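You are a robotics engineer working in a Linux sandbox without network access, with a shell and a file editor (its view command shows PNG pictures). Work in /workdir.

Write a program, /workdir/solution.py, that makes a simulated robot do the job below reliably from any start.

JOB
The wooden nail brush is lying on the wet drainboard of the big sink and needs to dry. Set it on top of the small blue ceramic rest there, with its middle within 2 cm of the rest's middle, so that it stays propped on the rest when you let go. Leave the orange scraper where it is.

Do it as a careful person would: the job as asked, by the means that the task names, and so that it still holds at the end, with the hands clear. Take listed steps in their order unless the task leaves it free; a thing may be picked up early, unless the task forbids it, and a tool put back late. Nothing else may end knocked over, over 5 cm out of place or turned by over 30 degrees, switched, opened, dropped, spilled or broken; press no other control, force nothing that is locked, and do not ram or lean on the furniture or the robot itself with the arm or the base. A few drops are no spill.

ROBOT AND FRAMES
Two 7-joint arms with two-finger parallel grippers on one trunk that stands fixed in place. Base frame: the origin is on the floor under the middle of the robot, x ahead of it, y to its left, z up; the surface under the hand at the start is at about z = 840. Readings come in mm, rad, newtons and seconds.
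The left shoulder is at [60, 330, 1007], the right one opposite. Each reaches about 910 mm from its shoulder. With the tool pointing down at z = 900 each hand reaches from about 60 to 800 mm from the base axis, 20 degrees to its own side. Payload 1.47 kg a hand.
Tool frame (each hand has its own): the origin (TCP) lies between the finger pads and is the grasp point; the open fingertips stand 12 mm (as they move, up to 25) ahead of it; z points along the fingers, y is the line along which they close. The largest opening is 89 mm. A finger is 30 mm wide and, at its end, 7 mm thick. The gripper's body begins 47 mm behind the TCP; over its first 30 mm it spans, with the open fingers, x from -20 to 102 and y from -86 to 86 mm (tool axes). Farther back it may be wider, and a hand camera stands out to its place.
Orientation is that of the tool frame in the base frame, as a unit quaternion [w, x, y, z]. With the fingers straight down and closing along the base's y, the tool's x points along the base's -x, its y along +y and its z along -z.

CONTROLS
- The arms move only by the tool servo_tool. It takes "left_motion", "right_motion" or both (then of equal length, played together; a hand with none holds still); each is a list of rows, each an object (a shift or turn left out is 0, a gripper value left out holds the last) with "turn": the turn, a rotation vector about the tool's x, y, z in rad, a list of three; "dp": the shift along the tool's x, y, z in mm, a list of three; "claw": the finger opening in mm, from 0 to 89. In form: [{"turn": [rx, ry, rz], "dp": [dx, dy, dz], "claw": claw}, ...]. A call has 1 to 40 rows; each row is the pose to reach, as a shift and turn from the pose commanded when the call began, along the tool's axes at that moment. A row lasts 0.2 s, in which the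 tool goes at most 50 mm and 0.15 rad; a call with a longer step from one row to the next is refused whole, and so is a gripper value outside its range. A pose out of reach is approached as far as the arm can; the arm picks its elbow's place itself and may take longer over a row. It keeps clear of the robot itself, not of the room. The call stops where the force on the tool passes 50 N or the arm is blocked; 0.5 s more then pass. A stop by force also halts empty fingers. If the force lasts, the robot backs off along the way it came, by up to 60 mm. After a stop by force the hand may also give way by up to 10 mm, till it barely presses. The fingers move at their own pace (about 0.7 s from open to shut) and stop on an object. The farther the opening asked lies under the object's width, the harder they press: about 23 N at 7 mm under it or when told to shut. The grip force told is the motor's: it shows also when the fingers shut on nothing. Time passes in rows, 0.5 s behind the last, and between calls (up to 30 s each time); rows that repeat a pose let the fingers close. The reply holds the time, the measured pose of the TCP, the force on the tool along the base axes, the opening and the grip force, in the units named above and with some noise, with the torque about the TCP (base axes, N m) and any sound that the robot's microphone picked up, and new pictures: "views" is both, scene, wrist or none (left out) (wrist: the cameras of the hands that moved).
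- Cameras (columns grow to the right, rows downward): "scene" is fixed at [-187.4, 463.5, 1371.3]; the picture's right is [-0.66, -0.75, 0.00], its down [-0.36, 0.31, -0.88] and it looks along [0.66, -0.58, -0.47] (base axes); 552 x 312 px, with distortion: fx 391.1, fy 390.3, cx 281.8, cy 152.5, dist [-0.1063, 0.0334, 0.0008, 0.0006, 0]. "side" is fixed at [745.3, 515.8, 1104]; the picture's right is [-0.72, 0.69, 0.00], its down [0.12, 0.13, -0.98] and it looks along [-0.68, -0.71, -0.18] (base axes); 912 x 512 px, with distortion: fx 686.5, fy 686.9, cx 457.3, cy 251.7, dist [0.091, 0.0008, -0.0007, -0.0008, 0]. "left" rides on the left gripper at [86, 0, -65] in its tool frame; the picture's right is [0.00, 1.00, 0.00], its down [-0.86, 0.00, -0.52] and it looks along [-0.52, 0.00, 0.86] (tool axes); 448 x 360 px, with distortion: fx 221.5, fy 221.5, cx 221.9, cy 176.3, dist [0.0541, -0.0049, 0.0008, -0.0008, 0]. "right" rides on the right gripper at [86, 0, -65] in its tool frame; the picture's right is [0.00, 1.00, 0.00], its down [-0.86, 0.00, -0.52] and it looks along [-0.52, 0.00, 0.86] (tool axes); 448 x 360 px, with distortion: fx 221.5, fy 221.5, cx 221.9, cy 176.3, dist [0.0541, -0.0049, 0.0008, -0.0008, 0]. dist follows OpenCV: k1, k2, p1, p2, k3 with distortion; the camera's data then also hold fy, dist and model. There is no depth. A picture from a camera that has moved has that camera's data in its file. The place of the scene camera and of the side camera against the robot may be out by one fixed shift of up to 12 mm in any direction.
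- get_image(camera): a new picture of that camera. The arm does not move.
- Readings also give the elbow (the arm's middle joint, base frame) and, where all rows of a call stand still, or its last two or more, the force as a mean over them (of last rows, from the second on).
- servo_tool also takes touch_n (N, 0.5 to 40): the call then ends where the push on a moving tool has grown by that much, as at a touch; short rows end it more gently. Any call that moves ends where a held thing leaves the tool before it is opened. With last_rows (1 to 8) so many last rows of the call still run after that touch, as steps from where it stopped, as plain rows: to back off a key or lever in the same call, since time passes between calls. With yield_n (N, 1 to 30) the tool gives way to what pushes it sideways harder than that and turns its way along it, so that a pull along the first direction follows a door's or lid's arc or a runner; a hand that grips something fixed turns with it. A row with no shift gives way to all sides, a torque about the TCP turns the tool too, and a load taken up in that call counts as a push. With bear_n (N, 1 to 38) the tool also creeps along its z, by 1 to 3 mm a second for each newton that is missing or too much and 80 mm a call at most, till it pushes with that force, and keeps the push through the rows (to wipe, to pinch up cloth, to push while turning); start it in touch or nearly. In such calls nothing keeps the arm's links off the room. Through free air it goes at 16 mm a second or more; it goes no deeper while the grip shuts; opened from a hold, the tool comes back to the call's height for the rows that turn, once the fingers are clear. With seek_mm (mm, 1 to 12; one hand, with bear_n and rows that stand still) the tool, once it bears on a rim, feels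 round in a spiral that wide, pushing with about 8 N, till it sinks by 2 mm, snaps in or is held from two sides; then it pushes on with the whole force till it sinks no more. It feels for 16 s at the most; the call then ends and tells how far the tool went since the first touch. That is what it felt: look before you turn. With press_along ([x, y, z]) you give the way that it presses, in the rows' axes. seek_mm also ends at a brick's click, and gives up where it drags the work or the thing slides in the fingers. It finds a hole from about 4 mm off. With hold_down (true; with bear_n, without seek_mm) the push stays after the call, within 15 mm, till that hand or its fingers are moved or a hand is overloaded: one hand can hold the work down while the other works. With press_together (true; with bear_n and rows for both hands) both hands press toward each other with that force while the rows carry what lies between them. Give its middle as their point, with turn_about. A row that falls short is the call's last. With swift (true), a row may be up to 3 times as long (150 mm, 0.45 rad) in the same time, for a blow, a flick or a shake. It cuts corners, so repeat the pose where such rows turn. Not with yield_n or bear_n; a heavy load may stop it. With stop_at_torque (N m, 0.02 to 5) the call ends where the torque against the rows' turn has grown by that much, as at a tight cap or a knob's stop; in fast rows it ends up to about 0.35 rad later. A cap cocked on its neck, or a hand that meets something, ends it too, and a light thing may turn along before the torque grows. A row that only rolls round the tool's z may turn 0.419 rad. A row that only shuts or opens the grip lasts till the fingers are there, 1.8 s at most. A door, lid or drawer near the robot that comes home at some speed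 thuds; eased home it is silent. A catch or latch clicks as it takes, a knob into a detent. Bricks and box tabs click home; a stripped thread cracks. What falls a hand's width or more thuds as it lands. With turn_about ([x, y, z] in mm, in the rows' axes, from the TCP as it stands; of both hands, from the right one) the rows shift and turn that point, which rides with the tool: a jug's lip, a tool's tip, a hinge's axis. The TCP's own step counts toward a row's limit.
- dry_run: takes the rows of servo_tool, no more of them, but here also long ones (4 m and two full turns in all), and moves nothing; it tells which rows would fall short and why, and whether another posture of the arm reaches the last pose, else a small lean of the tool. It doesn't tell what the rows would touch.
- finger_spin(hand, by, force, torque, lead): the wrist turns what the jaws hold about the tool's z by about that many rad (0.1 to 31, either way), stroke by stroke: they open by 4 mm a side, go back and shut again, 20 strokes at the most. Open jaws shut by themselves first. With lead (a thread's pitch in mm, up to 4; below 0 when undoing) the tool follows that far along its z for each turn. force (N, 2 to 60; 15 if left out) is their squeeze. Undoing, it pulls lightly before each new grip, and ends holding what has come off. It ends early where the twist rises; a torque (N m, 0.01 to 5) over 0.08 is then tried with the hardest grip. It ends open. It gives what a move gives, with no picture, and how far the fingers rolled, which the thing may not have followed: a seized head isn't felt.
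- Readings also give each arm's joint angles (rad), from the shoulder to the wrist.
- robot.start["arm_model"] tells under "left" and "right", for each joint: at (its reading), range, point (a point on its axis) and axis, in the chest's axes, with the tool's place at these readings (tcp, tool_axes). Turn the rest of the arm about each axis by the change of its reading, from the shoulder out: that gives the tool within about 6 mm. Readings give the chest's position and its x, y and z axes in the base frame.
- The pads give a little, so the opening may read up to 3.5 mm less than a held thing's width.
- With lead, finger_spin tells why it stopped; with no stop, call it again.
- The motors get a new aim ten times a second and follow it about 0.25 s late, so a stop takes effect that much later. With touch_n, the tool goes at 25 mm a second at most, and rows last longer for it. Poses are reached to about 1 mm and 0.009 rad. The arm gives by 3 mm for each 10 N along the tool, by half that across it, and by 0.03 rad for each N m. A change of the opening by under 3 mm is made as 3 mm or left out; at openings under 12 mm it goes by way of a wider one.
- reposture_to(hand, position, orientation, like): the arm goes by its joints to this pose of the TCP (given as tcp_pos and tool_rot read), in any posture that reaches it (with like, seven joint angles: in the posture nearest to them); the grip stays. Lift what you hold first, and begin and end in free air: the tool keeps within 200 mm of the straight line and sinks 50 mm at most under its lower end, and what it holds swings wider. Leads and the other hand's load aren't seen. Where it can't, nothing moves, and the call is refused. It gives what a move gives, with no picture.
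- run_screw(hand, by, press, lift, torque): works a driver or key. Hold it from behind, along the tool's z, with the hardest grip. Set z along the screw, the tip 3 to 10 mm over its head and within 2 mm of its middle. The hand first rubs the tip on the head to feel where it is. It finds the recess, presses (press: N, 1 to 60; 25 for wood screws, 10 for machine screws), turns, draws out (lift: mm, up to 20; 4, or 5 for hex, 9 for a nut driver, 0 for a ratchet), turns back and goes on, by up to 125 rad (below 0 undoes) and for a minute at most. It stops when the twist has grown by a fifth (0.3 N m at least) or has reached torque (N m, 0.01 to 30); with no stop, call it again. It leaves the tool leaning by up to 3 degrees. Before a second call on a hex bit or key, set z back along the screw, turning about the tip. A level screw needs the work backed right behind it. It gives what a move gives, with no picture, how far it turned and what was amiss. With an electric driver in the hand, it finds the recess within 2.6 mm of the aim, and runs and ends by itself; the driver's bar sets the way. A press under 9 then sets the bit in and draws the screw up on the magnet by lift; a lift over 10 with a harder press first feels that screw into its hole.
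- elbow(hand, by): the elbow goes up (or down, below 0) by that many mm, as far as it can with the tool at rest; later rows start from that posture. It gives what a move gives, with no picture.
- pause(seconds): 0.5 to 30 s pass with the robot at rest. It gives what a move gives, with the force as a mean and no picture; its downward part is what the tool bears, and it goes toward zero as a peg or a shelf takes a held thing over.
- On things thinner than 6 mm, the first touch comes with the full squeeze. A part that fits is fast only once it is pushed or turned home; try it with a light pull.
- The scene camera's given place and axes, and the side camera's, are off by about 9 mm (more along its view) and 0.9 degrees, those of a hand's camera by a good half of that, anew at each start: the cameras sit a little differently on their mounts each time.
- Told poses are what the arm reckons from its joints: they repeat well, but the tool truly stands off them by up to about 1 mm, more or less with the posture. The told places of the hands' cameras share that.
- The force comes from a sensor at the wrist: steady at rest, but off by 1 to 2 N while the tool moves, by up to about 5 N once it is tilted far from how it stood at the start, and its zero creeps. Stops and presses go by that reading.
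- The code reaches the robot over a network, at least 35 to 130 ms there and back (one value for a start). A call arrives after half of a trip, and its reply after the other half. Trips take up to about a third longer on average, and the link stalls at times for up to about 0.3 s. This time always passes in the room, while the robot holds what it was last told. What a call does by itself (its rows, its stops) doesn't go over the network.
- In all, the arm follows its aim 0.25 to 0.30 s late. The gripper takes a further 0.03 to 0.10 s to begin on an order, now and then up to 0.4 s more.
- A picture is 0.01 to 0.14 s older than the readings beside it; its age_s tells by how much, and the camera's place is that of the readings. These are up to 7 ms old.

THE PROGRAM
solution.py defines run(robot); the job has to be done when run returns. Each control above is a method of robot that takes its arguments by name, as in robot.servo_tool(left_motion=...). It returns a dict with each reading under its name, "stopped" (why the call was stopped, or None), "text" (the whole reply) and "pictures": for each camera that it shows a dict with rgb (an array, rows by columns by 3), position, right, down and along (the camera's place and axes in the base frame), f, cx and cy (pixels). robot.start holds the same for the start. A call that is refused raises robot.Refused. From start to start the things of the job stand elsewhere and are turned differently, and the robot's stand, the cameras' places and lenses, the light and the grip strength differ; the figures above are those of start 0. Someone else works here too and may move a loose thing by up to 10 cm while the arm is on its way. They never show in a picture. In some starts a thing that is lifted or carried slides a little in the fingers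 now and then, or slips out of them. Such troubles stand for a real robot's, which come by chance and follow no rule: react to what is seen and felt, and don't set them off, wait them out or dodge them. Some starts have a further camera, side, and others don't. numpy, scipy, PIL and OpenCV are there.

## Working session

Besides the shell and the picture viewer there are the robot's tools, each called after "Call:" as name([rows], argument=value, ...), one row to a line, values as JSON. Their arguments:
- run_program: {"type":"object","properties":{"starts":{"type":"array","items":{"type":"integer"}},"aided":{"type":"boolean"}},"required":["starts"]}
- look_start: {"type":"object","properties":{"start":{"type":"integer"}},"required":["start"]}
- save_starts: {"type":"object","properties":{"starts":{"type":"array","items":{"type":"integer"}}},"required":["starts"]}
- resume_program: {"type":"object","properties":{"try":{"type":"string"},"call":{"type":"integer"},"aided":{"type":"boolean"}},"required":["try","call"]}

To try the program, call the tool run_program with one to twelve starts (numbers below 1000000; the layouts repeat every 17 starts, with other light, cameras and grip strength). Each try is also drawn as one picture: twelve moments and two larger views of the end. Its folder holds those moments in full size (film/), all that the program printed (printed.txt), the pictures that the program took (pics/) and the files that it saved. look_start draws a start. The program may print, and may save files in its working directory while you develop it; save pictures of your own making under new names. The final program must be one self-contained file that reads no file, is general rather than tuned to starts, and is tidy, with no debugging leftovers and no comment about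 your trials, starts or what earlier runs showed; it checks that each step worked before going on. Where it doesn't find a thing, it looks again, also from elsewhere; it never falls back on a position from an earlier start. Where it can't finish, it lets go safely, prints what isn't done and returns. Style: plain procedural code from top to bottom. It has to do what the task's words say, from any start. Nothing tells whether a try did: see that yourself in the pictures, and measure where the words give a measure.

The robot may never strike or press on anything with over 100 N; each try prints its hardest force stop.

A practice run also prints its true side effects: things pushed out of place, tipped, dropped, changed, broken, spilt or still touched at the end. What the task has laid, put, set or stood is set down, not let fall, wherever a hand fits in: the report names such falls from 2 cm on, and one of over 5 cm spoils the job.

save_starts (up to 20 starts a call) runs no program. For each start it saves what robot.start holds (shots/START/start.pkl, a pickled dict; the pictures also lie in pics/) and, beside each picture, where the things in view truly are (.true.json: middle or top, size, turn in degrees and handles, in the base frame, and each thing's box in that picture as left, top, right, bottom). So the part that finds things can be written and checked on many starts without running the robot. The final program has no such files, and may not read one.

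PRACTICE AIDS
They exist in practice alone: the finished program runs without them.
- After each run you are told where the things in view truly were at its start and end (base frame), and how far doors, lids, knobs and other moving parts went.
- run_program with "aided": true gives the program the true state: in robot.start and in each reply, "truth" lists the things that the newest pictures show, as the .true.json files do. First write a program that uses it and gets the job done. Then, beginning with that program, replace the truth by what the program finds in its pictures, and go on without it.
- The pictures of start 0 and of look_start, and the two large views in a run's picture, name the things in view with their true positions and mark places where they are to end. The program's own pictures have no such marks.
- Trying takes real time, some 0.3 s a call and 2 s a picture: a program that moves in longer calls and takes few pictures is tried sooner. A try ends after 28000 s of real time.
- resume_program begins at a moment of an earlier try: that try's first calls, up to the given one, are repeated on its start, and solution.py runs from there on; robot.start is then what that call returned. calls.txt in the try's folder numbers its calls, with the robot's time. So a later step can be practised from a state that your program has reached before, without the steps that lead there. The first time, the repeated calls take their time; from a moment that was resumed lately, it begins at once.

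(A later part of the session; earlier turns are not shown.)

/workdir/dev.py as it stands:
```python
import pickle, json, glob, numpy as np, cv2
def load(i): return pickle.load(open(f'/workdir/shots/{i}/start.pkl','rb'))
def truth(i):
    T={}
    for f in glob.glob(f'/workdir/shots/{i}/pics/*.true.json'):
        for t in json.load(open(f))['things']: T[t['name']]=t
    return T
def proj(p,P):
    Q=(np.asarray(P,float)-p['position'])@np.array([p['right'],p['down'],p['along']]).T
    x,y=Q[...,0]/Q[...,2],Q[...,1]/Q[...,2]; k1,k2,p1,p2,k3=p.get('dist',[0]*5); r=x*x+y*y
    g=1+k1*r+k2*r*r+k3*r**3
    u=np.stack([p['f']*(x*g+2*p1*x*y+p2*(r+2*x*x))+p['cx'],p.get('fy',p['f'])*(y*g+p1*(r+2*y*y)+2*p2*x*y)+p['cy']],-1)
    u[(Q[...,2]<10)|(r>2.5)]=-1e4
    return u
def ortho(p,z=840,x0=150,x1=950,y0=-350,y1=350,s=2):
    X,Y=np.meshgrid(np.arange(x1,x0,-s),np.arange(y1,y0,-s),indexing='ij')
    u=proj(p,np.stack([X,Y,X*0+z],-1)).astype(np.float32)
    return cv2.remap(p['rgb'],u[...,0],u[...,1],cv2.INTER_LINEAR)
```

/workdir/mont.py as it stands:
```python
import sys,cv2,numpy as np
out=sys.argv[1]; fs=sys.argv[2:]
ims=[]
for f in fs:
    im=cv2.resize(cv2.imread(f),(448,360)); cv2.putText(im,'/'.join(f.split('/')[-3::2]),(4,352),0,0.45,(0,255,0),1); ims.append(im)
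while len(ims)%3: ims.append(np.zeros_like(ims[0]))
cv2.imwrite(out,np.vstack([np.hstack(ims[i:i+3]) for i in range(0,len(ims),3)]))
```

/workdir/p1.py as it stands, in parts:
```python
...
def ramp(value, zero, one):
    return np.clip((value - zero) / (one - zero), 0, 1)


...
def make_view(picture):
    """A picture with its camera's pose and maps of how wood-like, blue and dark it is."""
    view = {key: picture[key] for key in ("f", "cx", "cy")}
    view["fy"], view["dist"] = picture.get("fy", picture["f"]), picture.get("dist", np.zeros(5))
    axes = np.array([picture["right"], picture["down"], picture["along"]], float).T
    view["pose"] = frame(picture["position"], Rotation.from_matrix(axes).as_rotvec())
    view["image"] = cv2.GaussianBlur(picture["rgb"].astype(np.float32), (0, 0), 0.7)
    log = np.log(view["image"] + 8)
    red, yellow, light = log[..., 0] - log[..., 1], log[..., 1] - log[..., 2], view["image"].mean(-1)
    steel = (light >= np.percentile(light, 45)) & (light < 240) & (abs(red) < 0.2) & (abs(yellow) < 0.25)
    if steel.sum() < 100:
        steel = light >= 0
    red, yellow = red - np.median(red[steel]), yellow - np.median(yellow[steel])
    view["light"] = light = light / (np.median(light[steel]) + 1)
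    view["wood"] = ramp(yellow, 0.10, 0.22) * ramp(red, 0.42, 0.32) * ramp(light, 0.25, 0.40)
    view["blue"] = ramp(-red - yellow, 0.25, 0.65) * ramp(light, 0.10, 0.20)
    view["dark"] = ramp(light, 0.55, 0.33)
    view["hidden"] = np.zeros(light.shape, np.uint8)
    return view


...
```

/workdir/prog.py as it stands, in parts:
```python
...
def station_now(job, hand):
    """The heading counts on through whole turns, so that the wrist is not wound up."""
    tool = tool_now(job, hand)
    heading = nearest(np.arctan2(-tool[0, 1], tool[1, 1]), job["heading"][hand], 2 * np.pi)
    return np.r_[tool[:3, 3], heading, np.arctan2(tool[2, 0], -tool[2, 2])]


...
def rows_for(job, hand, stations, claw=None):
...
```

View /workdir/v/m.png

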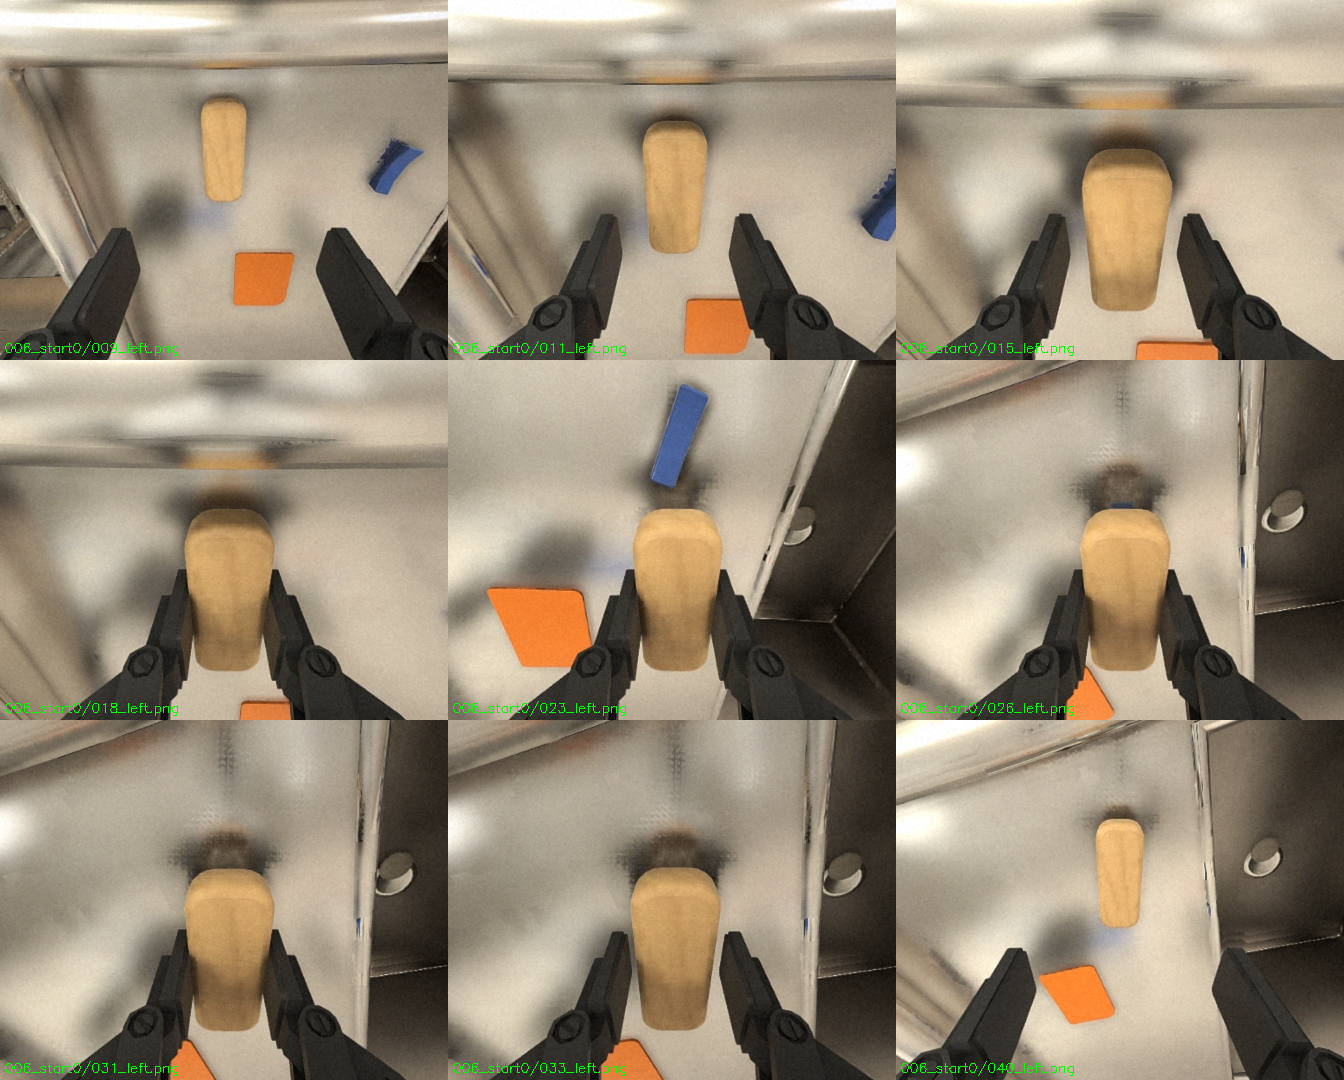

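```bash
cd /workdir && python3 - <<'EOF'
s=open('p1.py').read()
s=s.replace('''    view["wood"] = ramp(yellow, 0.10, 0.22) * ramp(red, 0.42, 0.32) * ramp(light, 0.25, 0.40)
''','''    not_orange = ramp(red, 0.42, 0.32) * ramp(red + yellow, 0.85, 0.70)
    view["wood"] = ramp(yellow, 0.10, 0.22) * not_orange * ramp(light, 0.25, 0.40)
''')
open('p1.py','w').write(s)
EOF
cat p1.py p2.py p3.py > prog.py
cat prog.py > solution.py; cat >> solution.py <<'EOF'

def run(robot):
    job = {"robot": robot, "now": robot.start, "heading": {"left": 0.0, "right": 0.0}}
    for hand in ("left","right"):
        s=station_now(job,hand); print(hand, job["now"][hand+"_joint angles"])
        for d in (90,180,270,360,450,-90,-180,-270,-360,-450):
            st=s+[0,0,-100,np.radians(d),0]
            path=[s]; path+=list(np.linspace(s,st,int(abs(st[3]-s[3])/0.8)+2)[1:])
            rows=rows_for(job,hand,path[1:])
            try: t=robot.dry_run(**{hand+"_motion":rows})["text"]
            except robot.Refused as e: t="REFUSED "+str(e)
            print(d,np.round(rows[-1]["turn"],2),t[:400])
        st=s+[700,0,-200,0,0]
        print(robot.dry_run(**{hand+"_motion":rows_for(job,hand,[st])})["text"])
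EOF
```

```text
(no output)
```

Call:
run_program(starts=[0], aided=true)

```text
start 0: the program ran to its end; ended at 2 s after 22 calls; force stops 0; side effects: none; picture: runs/007_start0/film.png
truly, at the start (base frame, mm): nail brush middle [333.0, -35.0, 857.0], turned -180.0 degrees; chopstick rest middle [359.0, 134.0, 847.0], turned -17.0 degrees; dough scraper middle [549.0, 20.0, 841.0], turned 180.0 degrees
truly, at the end (base frame, mm): nail brush middle [333.0, -35.0, 857.0], turned -180.0 degrees; chopstick rest middle [359.0, 134.0, 847.0], turned -17.0 degrees; dough scraper middle [549.0, 20.0, 841.0], turned 180.0 degrees
-0.744, 2.096, -0.55, 1.728, -2.33]
90 [-0.   -0.   -1.57] every row is in reach
180 [-0.01  0.   -3.14] every row is in reach
270 [-0.01  0.   -4.71] every row is in reach
360 [-0.  0. -0.] every row is in reach
450 [-0.    0.   -1.57] every row is in reach
-90 [ 0.   -0.    1.57] every row is in reach
-180 [0.01 0.   3.14] left hand would fall short: row 3, 4 (row 3: the arm would meet the robot's body; short by 24.0 mm and 0.768 rad; another posture of the arm reaches the last pose)
-270 [0.01 0.   4.71] left hand would fall short: row 3, 4, 5, 6 (row 3: the arm would meet the robot's body; short by 16.0 mm and 0.768 rad; another posture of the arm reaches the last pose)
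-360 [0. 0. 0.] left hand would fall short: row 3, 4, 5, 6 (row 3: the arm would meet the robot's body; short by 12.0 mm and 0.768 rad; another posture of the arm reaches the last pose)
-450 [0.   0.   1.57] left hand would fall short: row 3, 4, 5, 6 (row 3: the arm would meet the robot's body; short by 9.0 mm and 0.768 rad; another posture of the arm reaches the last pose)
left hand would fall short: row 1 (row 1: joint 1 at its end (1 is at the shoulder); short by 353.0 mm and 0.0 rad; no clear posture reaches the last pose from here)
right [0.812, -0.271, -0.148, 1.936, -0.04, 1.475, -2.47]
90 [-0.    0.   -1.57] every row is in reach
180 [-0.   -0.   -3.14] right hand would fall short: row 3, 4 (row 3: joint 1, 7 at its end (1 is at the shoulder); short by 20.0 mm and 0.628 rad; another posture of the arm reaches the last pose)
270 [-0.   -0.   -4.71] right hand would fall short: row 3, 4, 5, 6 (row 3: joint 1, 7 at its end (1 is at the shoulder); short by 13.0 mm and 0.628 rad; another posture of the arm reaches the last pose)
360 [-0. -0. -0.] right hand would fall short: row 3, 4, 5, 6, 7 (row 3: joint 1, 7 at its end (1 is at the shoulder); short by 10.0 mm and 0.628 rad; another posture of the arm reaches the last pose)
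450 [-0.    0.   -1.57] right hand would fall short: row 3, 4, 5, 6, 7 (row 3: joint 1, 7 at its end (1 is at the shoulder); short by 8.0 mm and 0.628 rad; another posture of the arm reaches the last pose)
-90 [0.   0.   1.57] every row is in reach
-180 [0.   0.   3.14] every row is in reach
-270 [0.   0.   4.71] every row is in reach
-360 [ 0. -0.  0.] every row is in reach
-450 [0.   0.   1.57] every row is in reach
right hand would fall short: row 1 (row 1: the arm is stretched; short by 404.0 mm and 0.0 rad; no clear posture reaches the last pose from here)
```

```bash
cd /workdir && python3 -c "
import dev
s=dev.load(0)
for h in ('left','right'):
    m=s['arm_model'][h]
    print(h,m)
for i in range(17):
    s=dev.load(i); print(i,s['left_joint angles'],s['right_joint angles'],s['left_tool_rot'],s['right_tool_rot'])
"
```

```text
left {'at': [1.44601, -0.86184, -0.74351, 2.09579, -0.54926, 1.72753, -2.33054], 'range': [[-3.05433, 3.05433], [-2.02458, 2.05949], [-3.05433, 3.05433], [-0.05236, 3.15905], [-3.05433, 3.05433], [-1.65806, 3.10669], [-3.05433, 3.05433]], 'point': [[60.0, 330.0, 0.0], [60.0, 330.0, 0.0], [32.3, 550.7, 190.7], [70.7, 530.1, 220.1], [325.7, 320.2, 339.3], [325.7, 320.2, 339.3], [378.3, 265.2, 242.4]], 'axis': [[0.0, 0.0, -1.0], [0.9922, 0.1244, 0.0], [0.0944, -0.7532, -0.651], [0.6755, 0.5288, -0.5138], [-0.6801, 0.7161, -0.1572], [0.7249, 0.6889, 0.002], [-0.0022, -0.0005, 1.0]], 'slides': [False, False, False, False, False, False, False], 'tcp': [378.6, 265.2, 92.6], 'tool_axes': [[-1.0, -0.0002, -0.0022], [-0.0002, 1.0, 0.0005], [0.0022, 0.0005, -1.0]]}
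right {'at': [0.81158, -0.27105, -0.14888, 1.93574, -0.03979, 1.47428, -2.46912], 'range': [[-3.05433, 3.05433], [-2.02458, 2.05949], [-3.05433, 3.05433], [-0.05236, 3.15905], [-3.05433, 3.05433], [-1.65806, 3.10669], [-3.05433, 3.05433]], 'point': [[60.0, -330.0, 0.0], [60.0, -330.0, 0.0], [6.0, -386.9, 282.3], [46.1, -356.0, 296.2], [320.6, -141.6, 340.3], [320.6, -141.6, 340.3], [380.1, -94.2, 243.3]], 'axis': [[0.0, 0.0, 1.0], [-0.7254, 0.6883, 0.0], [-0.1843, -0.1943, 0.9635], [-0.619, 0.7844, 0.0397], [0.779, 0.6196, -0.0964], [-0.6225, 0.7826, 0.0001], [-0.0001, 0.0001, -1.0]], 'slides': [False, False, False, False, False, False, False], 'tcp': [380.1, -94.2, 93.5], 'tool_axes': [[-1.0, 0.0006, 0.0001], [0.0006, 1.0, 0.0001], [-0.0001, 0.0001, -1.0]]}
0 [1.447, -0.862, -0.744, 2.096, -0.55, 1.728, -2.33] [0.812, -0.271, -0.148, 1.936, -0.04, 1.475, -2.47] [0.001, 0.0, 1.0, 0.0] [0.0, 0.0, 1.0, 0.0]
1 [1.424, -0.766, -0.815, 2.189, -0.529, 1.538, -2.353] [0.841, -0.237, -0.171, 1.745, -0.04, 1.63, -2.47] [0.001, 0.0, 1.0, -0.001] [0.0, 0.0, 1.0, 0.0]
2 [1.15, -0.705, -0.454, 2.115, -0.288, 1.674, -2.381] [0.703, -0.232, -0.037, 2.019, -0.009, 1.354, -2.471] [0.0, 0.002, 1.0, -0.001] [0.0, 0.001, 1.0, 0.0]
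3 [1.438, -0.365, -0.85, 2.018, -0.278, 1.379, -2.466] [1.119, -0.663, -0.433, 2.072, -0.262, 1.684, -2.402] [0.0, 0.0, 1.0, 0.0] [-0.001, 0.0, 1.0, 0.001]
4 [1.016, -0.613, -0.38, 2.131, -0.215, 1.588, -2.445] [0.717, -0.201, -0.047, 1.759, -0.009, 1.583, -2.471] [0.0, 0.0, 1.0, 0.0] [0.0, 0.0, 1.0, 0.0]
5 [-0.979, -0.838, 0.34, 2.443, 0.253, 1.51, 2.379] [0.579, 0.195, 0.157, 1.585, -0.03, 1.365, -2.402] [0.0, 0.0, 1.0, -0.002] [0.0, 0.0, 1.0, 0.0]
6 [0.963, -0.766, -0.506, 2.075, -0.347, 1.754, -2.625] [0.459, 0.12, 0.218, 1.515, -0.026, 1.511, -2.464] [0.0, 0.0, 1.0, 0.0] [0.0, 0.0, 1.0, 0.0]
7 [1.466, -0.702, -0.806, 2.068, -0.487, 1.599, -2.361] [1.007, -0.386, -0.337, 1.868, -0.127, 1.639, -2.456] [0.001, 0.0, 1.0, 0.0] [0.001, 0.0, 1.0, -0.001]
8 [1.121, -0.464, -0.421, 1.887, -0.185, 1.682, -2.423] [1.075, -0.414, -0.386, 1.909, -0.155, 1.616, -2.433] [0.0, 0.0, 1.0, 0.0] [0.002, -0.002, 1.0, 0.0]
9 [0.75, -0.25, -0.086, 2.009, -0.021, 1.381, -2.471] [1.319, -0.819, -0.658, 2.021, -0.476, 1.798, -2.423] [0.0, 0.0, 1.0, 0.0] [-0.001, 0.0, 1.0, -0.001]
10 [1.353, -0.665, -0.78, 2.166, -0.452, 1.494, -2.416] [0.791, -0.251, -0.124, 1.874, -0.033, 1.517, -2.47] [0.0, 0.001, 1.0, 0.0] [0.001, 0.001, 1.0, -0.001]
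11 [1.173, -0.639, -0.452, 1.995, -0.267, 1.728, -2.382] [0.719, -0.204, -0.054, 1.74, -0.01, 1.604, -2.475] [0.0, 0.0, 1.0, 0.0] [0.0, 0.0, 1.0, 0.0]
12 [0.602, -0.175, 0.073, 1.765, 0.012, 1.55, -2.468] [1.117, -0.668, -0.431, 2.077, -0.264, 1.682, -2.402] [0.0, 0.0, 1.0, 0.0] [-0.001, 0.001, 1.0, 0.0]
13 [1.419, -0.457, -0.831, 2.051, -0.337, 1.419, -2.447] [1.306, -0.714, -0.756, 2.203, -0.466, 1.51, -2.423] [0.0, 0.0, 1.0, 0.0] [-0.001, 0.001, 1.0, 0.0]
14 [0.881, -0.44, -0.26, 1.953, -0.11, 1.614, -2.501] [1.065, -0.529, -0.4, 2.049, -0.199, 1.585, -2.431] [0.0, 0.0, 1.0, 0.0] [0.001, -0.001, 1.0, 0.0]
15 [0.757, -0.295, -0.122, 1.852, -0.035, 1.581, -2.501] [1.1, -0.621, -0.431, 2.119, -0.246, 1.599, -2.407] [0.0, 0.0, 1.0, 0.0] [0.0, 0.001, 1.0, 0.0]
16 [-0.88, -0.703, 0.525, 2.169, 0.33, 1.604, 2.69] [0.7, -0.283, 0.113, 1.829, 0.031, 1.592, -2.332] [-0.001, 0.0, 1.0, 0.0] [0.001, 0.0, 1.0, 0.0]
```

```bash
cd /workdir && cat > build.sh <<'EOF'
cat p1.py p2.py p3.py > prog.py; cat prog.py dbg.py > solution.py; python3 -c "import ast;ast.parse(open('solution.py').read())"
EOF
sh build.sh; nproc
```

```text
2
```

Call:
run_program(starts=[3,5,12,14,15,16], aided=true)

```text
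start 3: the program ran to its end; ended at 44 s after 33 calls; force stops 0; side effects: none; picture: runs/008_start3/film.png
truly, at the start (base frame, mm): nail brush middle [509.0, 35.0, 857.0], turned 180.0 degrees; chopstick rest middle [294.0, -130.0, 847.0], turned -79.0 degrees; dough scraper middle [570.0, 144.0, 841.0], turned 180.0 degrees
truly, at the end (base frame, mm): nail brush middle [293.0, -124.0, 872.0], turned -178.0 degrees; chopstick rest middle [294.0, -130.0, 847.0], turned -79.0 degrees; dough scraper middle [570.0, 144.0, 841.0], turned 180.0 degrees
The brush lies on the rest.

start 5: the program ran to its end; ended at 49 s after 40 calls; force stops 0; side effects: none; picture: runs/008_start5/film.png
truly, at the start (base frame, mm): nail brush middle [284.0, 230.0, 857.0], turned 180.0 degrees; chopstick rest middle [309.0, 167.0, 847.0], turned 4.0 degrees; dough scraper middle [570.0, 212.0, 841.0], turned 180.0 degrees
truly, at the end (base frame, mm): nail brush middle [310.0, 168.0, 872.0], turned -176.0 degrees; chopstick rest middle [309.0, 167.0, 847.0], turned 4.0 degrees; dough scraper middle [570.0, 212.0, 841.0], turned 180.0 degrees
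The brush is not where it was, or the way to it is blocked; looking again.
The brush lies on the rest.

start 12: the program ran to its end; ended at 43 s after 33 calls; force stops 0; side effects: none; picture: runs/008_start12/film.png
truly, at the start (base frame, mm): nail brush middle [337.0, -1.0, 857.0], turned 180.0 degrees; chopstick rest middle [386.0, -187.0, 847.0], turned 6.0 degrees; dough scraper middle [481.0, -30.0, 841.0], turned 180.0 degrees
truly, at the end (base frame, mm): nail brush middle [385.0, -185.0, 872.0], turned -174.0 degrees; chopstick rest middle [386.0, -187.0, 847.0], turned 6.0 degrees; dough scraper middle [481.0, -30.0, 841.0], turned 180.0 degrees
The brush lies on the rest.

start 14: the program ran to its end; ended at 59 s after 40 calls; force stops 0; side effects: none; picture: runs/008_start14/film.png
truly, at the start (base frame, mm): nail brush middle [537.0, 110.0, 857.0], turned 135.0 degrees; chopstick rest middle [501.0, -132.0, 847.0], turned 75.0 degrees
truly, at the end (base frame, mm): nail brush middle [505.0, -122.0, 872.0], turned 135.0 degrees; chopstick rest middle [501.0, -132.0, 847.0], turned 75.0 degrees; dough scraper middle [797.0, -9.0, 841.0], turned 135.0 degrees
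The brush is not where it was, or the way to it is blocked; looking again.
The brush lies on the rest.

start 15: the program ran to its end; ended at 71 s after 45 calls; force stops 0; side effects: none; picture: runs/008_start15/film.png
truly, at the start (base frame, mm): nail brush middle [350.0, -95.0, 857.0], turned 180.0 degrees; chopstick rest middle [819.0, -94.0, 847.0], turned -115.0 degrees
truly, at the end (base frame, mm): nail brush middle [819.0, -94.0, 872.0], turned -145.0 degrees; chopstick rest middle [818.0, -94.0, 847.0], turned -116.0 degrees; dough scraper middle [728.0, 20.0, 841.0], turned 180.0 degrees; hand sink hot tap middle [944.0, -450.0, 952.0], turned to 0.0 degrees (shut 0.0, open 80.0)
truly, parts that move: hand sink hot tap turns from 0 (shut) to 80 (open) degrees: 0 at the start, 0 to 0 on the way, 0 at the end
The brush is not where it was, or the way to it is blocked; looking again.
The brush lies on the rest.

start 16: the program ran to its end; ended at 123 s after 115 calls; force stops 0; side effects: none; picture: runs/008_start16/film.png
truly, at the start (base frame, mm): nail brush middle [428.0, 181.0, 857.0], turned -180.0 degrees; chopstick rest middle [377.0, 64.0, 847.0], turned -104.0 degrees; dough scraper middle [570.0, -74.0, 841.0], turned 180.0 degrees
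truly, at the end (base frame, mm): nail brush middle [437.0, 182.0, 857.0], turned 174.0 degrees; chopstick rest middle [377.0, 64.0, 847.0], turned -104.0 degrees; dough scraper middle [570.0, -74.0, 841.0], turned 180.0 degrees
truly, parts that move: sanitize bay drain poppet slides from 0 (shut) to 22 (open) mm: -0 at the start, -0 to -0 on the way, -0 at the end
The brush has slipped out of the fingers; looking for it.
The brush is not where it was, or the way to it is blocked; looking again.
The brush is not where it was, or the way to it is blocked; looking again.
The brush is not where it was, or the way to it is blocked; looking again.
The brush is not where it was, or the way to it is blocked; looking again.
The brush is not where it was, or the way to it is blocked; looking again.
The brush is not where it was, or the way to it is blocked; looking again.
The brush is not where it was, or the way to it is blocked; looking again.
The brush is not where it was, or the way to it is blocked; looking again.
The brush is not where it was, or the way to it is blocked; looking again.
The brush is not where it was, or the way to it is blocked; looking again.
The brush is not where it was, or the way to it is blocked; looking again.
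Not done: the brush would not stay on the rest.
```

```bash
cd /workdir; head -70 runs/008_start16/log.txt; ls runs/008_start16/pics | grep png
```

```text
    mount [-0.7  0.   0.5] 0.57
    mount [  2.    0.7 -13.1] 0.76
    board [219. 230.] -0.3 0.45
    spot_brush hand [422.7 182.9 864.1] h-2.5 tilt2.4 ERR [-5.3  1.9  0.3] -2.5 truetilt 0 q1.00
    spot_brush hand [424.  172.8 872.8] h2.4 tilt3.7 ERR [-4.  -8.2  9. ] 2.4 truetilt 0 q1.00
    spot_brush fixed [422.  189.8 863.8] h-1.1 tilt1.3 ERR [-6.   8.8 -0. ] -1.1 truetilt 0 q0.94
    spot_brush fixed [416.4 178.  868.1] h-1.2 tilt1.5 ERR [-11.6  -3.    4.3] -1.2 truetilt 0 q0.93
    spot_rest hand [372.8  77.  840. ] h85.0 tilt0.0 ERR [-4.2 13.   0.3] 9.0 truetilt 0 q0.49
    spot_rest hand [377.2  60.6 840. ] h76.2 tilt0.0 ERR [ 0.2 -3.4  0.3] 0.2 truetilt 0 q0.94
    spot_rest fixed [373.1  72.3 840. ] h77.1 tilt0.0 ERR [-3.9  8.3  0.3] 1.1 truetilt 0 q0.96
    spot_rest fixed None q0.00
    mount [  1.9   0.6 -13. ] 0.8
    board [223.5 222.5] 0.3 0.48
    spot_brush hand [424.4 174.2 874.2] h3.1 tilt5.3 ERR [-3.6 -6.8 10.4] 3.1 truetilt 0 q0.98
    spot_rest hand [379.4  62.2 840. ] h81.1 tilt0.0 ERR [ 2.4 -1.8  0.3] 5.1 truetilt 0 q0.78
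[5.7] get_ready ('right', array([424.4 , 174.24, 890.22,   0.05,  -0.  ]))
    mount [  1.8   0.4 -13.1] 0.52
    spot_brush hand [428.9 180.1 863.6] h-0.7 tilt1.1 ERR [ 0.9 -0.9 -0.2] -0.7 truetilt 0 q1.00
    spot_brush hand [428.6 180.9 864.5] h-0.3 tilt0.3 ERR [ 0.6 -0.1  0.7] -0.3 truetilt 0 q1.00
    spot_brush hand [428.5 181.1 864.5] h-0.3 tilt0.4 ERR [0.5 0.1 0.7] -0.3 truetilt 0 q1.00
    hold True [-0.   0.1 16.4] pitch -0.2 w 35.9 [428.7 180.6 864.5] h-0.4 tilt0.4 ERR [ 0.7 -0.4  0.7] -0.4 truetilt 0
[19.3] pick_up True
[19.3] choose_placing (array([379.36,  62.17, 894.87,  -1.72,   0.  ]), 'room', array([124.4]), 'off', array([-0. ,  0. , 38.5]), 'phi', 0)
   [23.4] stopped: stopped in row 10 (right hand): the held thing left the tool; the commanded pose is now the measured one [399.9   91.1  924.8   -0.84   0.01]
[23.4] carry False
The brush has slipped out of the fingers; looking for it.
[25.6] put_back None
    mount [ 2.  -2.2 -2.8] 0.45
    mount [  1.2   1.3 -13.2] 0.98
    spot_brush hand [424.2 208.6 854.5] h-3.0 tilt87.2 ERR [-12.8  26.6  -9.3] 3.0 truetilt 180 q0.65
    spot_brush hand [436.9 182.4 851.1] h-6.0 tilt2.4 ERR [ -0.1   0.4 -12.7] -0.0 truetilt 180 q0.95
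    spot_brush fixed [436.8 172.5 866.5] h-16.3 tilt5.9 ERR [-0.2 -9.5  2.7] -10.3 truetilt 180 q0.56
    spot_brush fixed [450.6 203.9 859.2] h3.9 tilt7.4 ERR [13.6 21.9 -4.6] 9.9 truetilt 180 q0.59
[29.6] search True
[29.6] get_ready ('right', array([436.89, 182.45, 867.1 ,  -0.1 ,  -0.  ]))
    spot_brush hand [437.1 181.7 851.3] h-6.4 tilt1.5 ERR [  0.1  -0.3 -12.5] -0.4 truetilt 180 q0.93
    spot_brush hand [433.9 189.4 846.9] h-4.2 tilt87.0 ERR [ -3.1   7.4 -16.9] 1.8 truetilt 180 q0.55
The brush is not where it was, or the way to it is blocked; looking again.
[37.4] pick_up False
[40.7] get_ready ('right', array([433.88, 189.43, 862.88,  -0.07,  -0.  ]))
    spot_brush hand [418.3 183.8 851.1] h-6.6 tilt1.8 ERR [-18.7   1.8 -12.7] -0.6 truetilt 180 q0.56
The brush is not where it was, or the way to it is blocked; looking again.
[42.6] pick_up False
[44.0] get_ready ('right', array([418.25, 183.85, 867.09,  -0.11,  -0.  ]))
    spot_brush hand [420.  183.7 848.4] h-6.4 tilt2.9 ERR [-17.    1.7 -15.4] -0.4 truetilt 180 q0.57
    spot_brush hand None q0.00
The brush is not where it was, or the way to it is blocked; looking again.
[48.8] pick_up False
    mount [ 2.  -2.3 -2.7] 0.46
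    spot_brush hand [426.8 201.4 847.5] h4.8 tilt5.6 ERR [-10.2  19.4 -16.3] 10.8 truetilt 180 q0.61
    spot_brush hand None q0.00
    spot_brush fixed [437.  171.1 867.7] h-17.2 tilt6.3 ERR [ -0.  -10.9   3.9] -11.2 truetilt 180 q0.69
    spot_brush fixed [449.9 203.9 859. ] h4.8 tilt8.6 ERR [12.9 21.9 -4.8] 10.8 truetilt 180 q0.60
[53.2] search True
[53.2] get_ready ('right', array([426.76, 201.41, 863.46,   0.08,  -0.  ]))
    spot_brush hand [425.1 183.  850.5] h-6.3 tilt3.0 ERR [-11.9   1.  -13.3] -0.3 truetilt 180 q0.59
The brush is not where it was, or the way to it is blocked; looking again.
[57.7] pick_up False
[59.1] get_ready ('right', array([425.11, 183.  , 866.49,  -0.11,  -0.  ]))
    spot_brush hand [436.9 182.1 851.1] h-6.3 tilt1.4 ERR [ -0.1   0.1 -12.7] -0.3 truetilt 180 q0.90
    spot_brush hand None q0.00
The brush is not where it was, or the way to it is blocked; looking again.
[64.3] pick_up False
    mount [ 2.1 -4.5  1.5] 0.46
    spot_brush hand [421.5 210.5 858.8] h-4.3 tilt88.2 ERR [-15.5  28.5  -5. ] 1.7 truetilt 180 q0.59
    spot_brush hand [437.  181.8 850.9] h-6.3 tilt1.7 ERR [ -0.   -0.2 -12.9] -0.3 truetilt 180 q0.93
    spot_brush fixed [436.9 171.1 867.4] h-17.5 tilt5.7 ERR [ -0.1 -10.9   3.6] -11.5 truetilt 180 q0.70
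    spot_brush fixed [451.3 205.  859.7] h4.9 tilt9.6 ERR [14.3 23.  -4.1] 10.9 truetilt 180 q0.59
[68.9] search True
[68.9] get_ready ('right', array([436.97, 181.85, 866.92,  -0.11,  -0.  ]))
000_left.png
000_right.png
000_scene.png
000_side.png
004_right.png
008_right.png
011_right.png
014_right.png
017_right.png
022_right.png
026_left.png
028_right.png
029_scene.png
030_side.png
033_right.png
036_right.png
042_right.png
046_right.png
049_right.png
053_left.png
054_right.png
055_scene.png
056_side.png
059_right.png
064_right.png
066_right.png
070_left.png
071_right.png
072_scene.png
073_side.png
076_right.png
079_right.png
082_left.png
083_right.png
085_scene.png
086_side.png
089_right.png
094_right.png
096_right.png
100_left.png
101_right.png
102_scene.png
103_side.png
106_right.png
109_right.png
112_left.png
113_right.png
115_scene.png
116_side.png
119_right.png
121_right.png
125_left.png
126_right.png
127_scene.png
128_side.png
131_right.png
```

View /workdir/runs/008_start16/film.png

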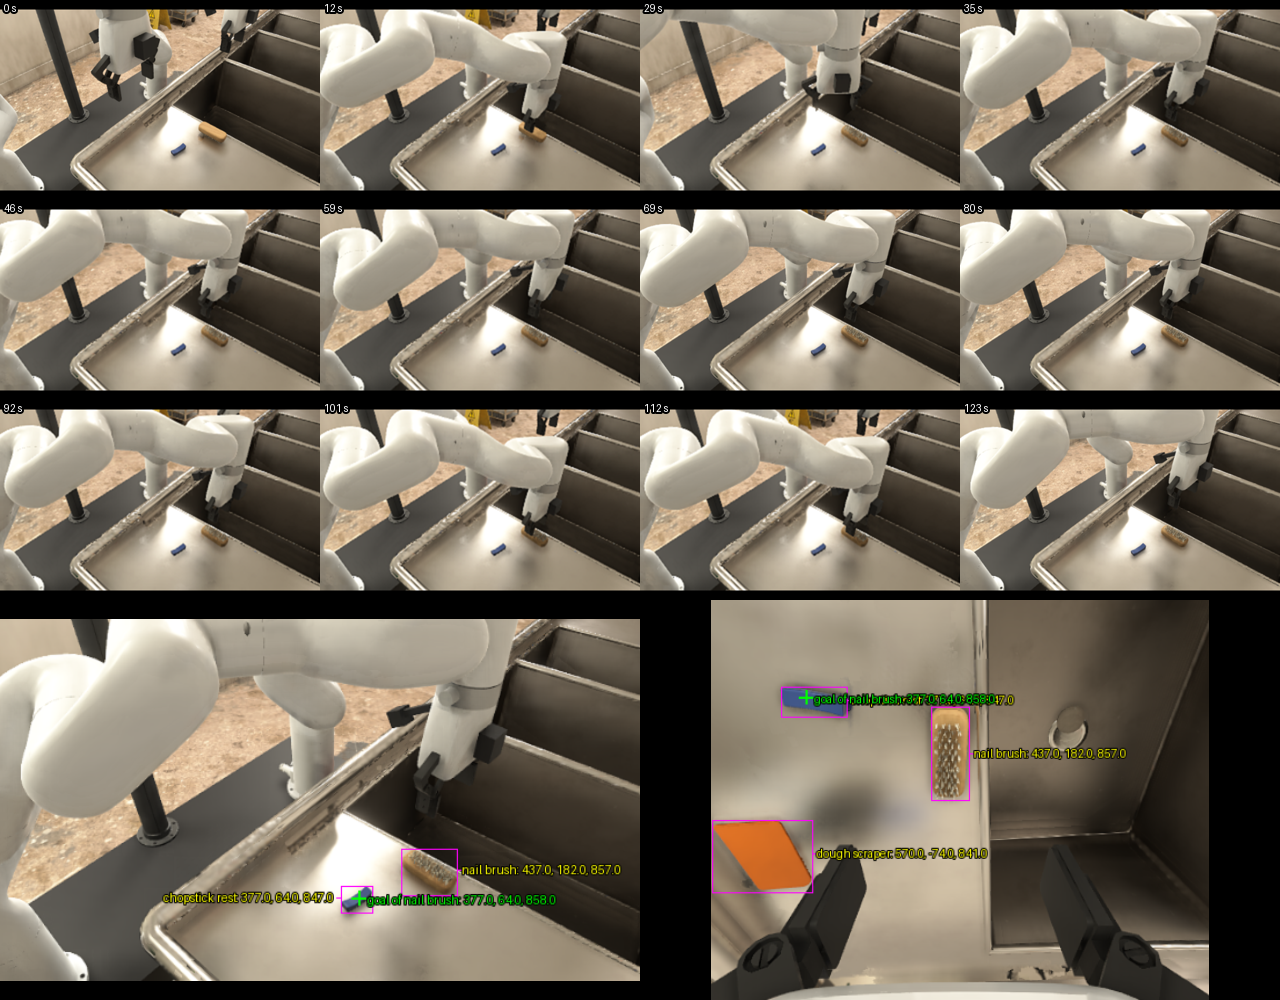

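```bash
cd /workdir && head -24 runs/008_start16/calls.txt; P=runs/008_start16/pics; python3 mont.py v/m.png $P/017_right.png $P/022_right.png $P/028_right.png $P/029_scene.png $P/030_side.png $P/033_right.png $P/036_right.png $P/042_right.png $P/049_right.png; ls runs/008_start16/film
```

```text
1 3.3 s servo_tool
2 3.3 s dry_run
3 4.9 s servo_tool
4 5.7 s servo_tool
5 7.0 s dry_run
6 8.7 s servo_tool
7 9.5 s servo_tool
8 11.6 s servo_tool
9 12.4 s servo_tool
10 13.4 s servo_tool
11 16.1 s servo_tool
12 16.9 s servo_tool
13 18.5 s servo_tool
14 19.3 s servo_tool
15 19.4 s dry_run
16 20.9 s servo_tool
17 23.4 s servo_tool
18 24.2 s servo_tool
19 25.6 s servo_tool
20 26.7 s servo_tool
21 27.9 s servo_tool
22 28.6 s servo_tool
23 29.6 s servo_tool
24 29.9 s get_image
00_0s.png
01_12s.png
02_29s.png
03_35s.png
04_46s.png
05_59s.png
06_69s.png
07_80s.png
08_92s.png
09_101s.png
10_112s.png
11_123s.png
```

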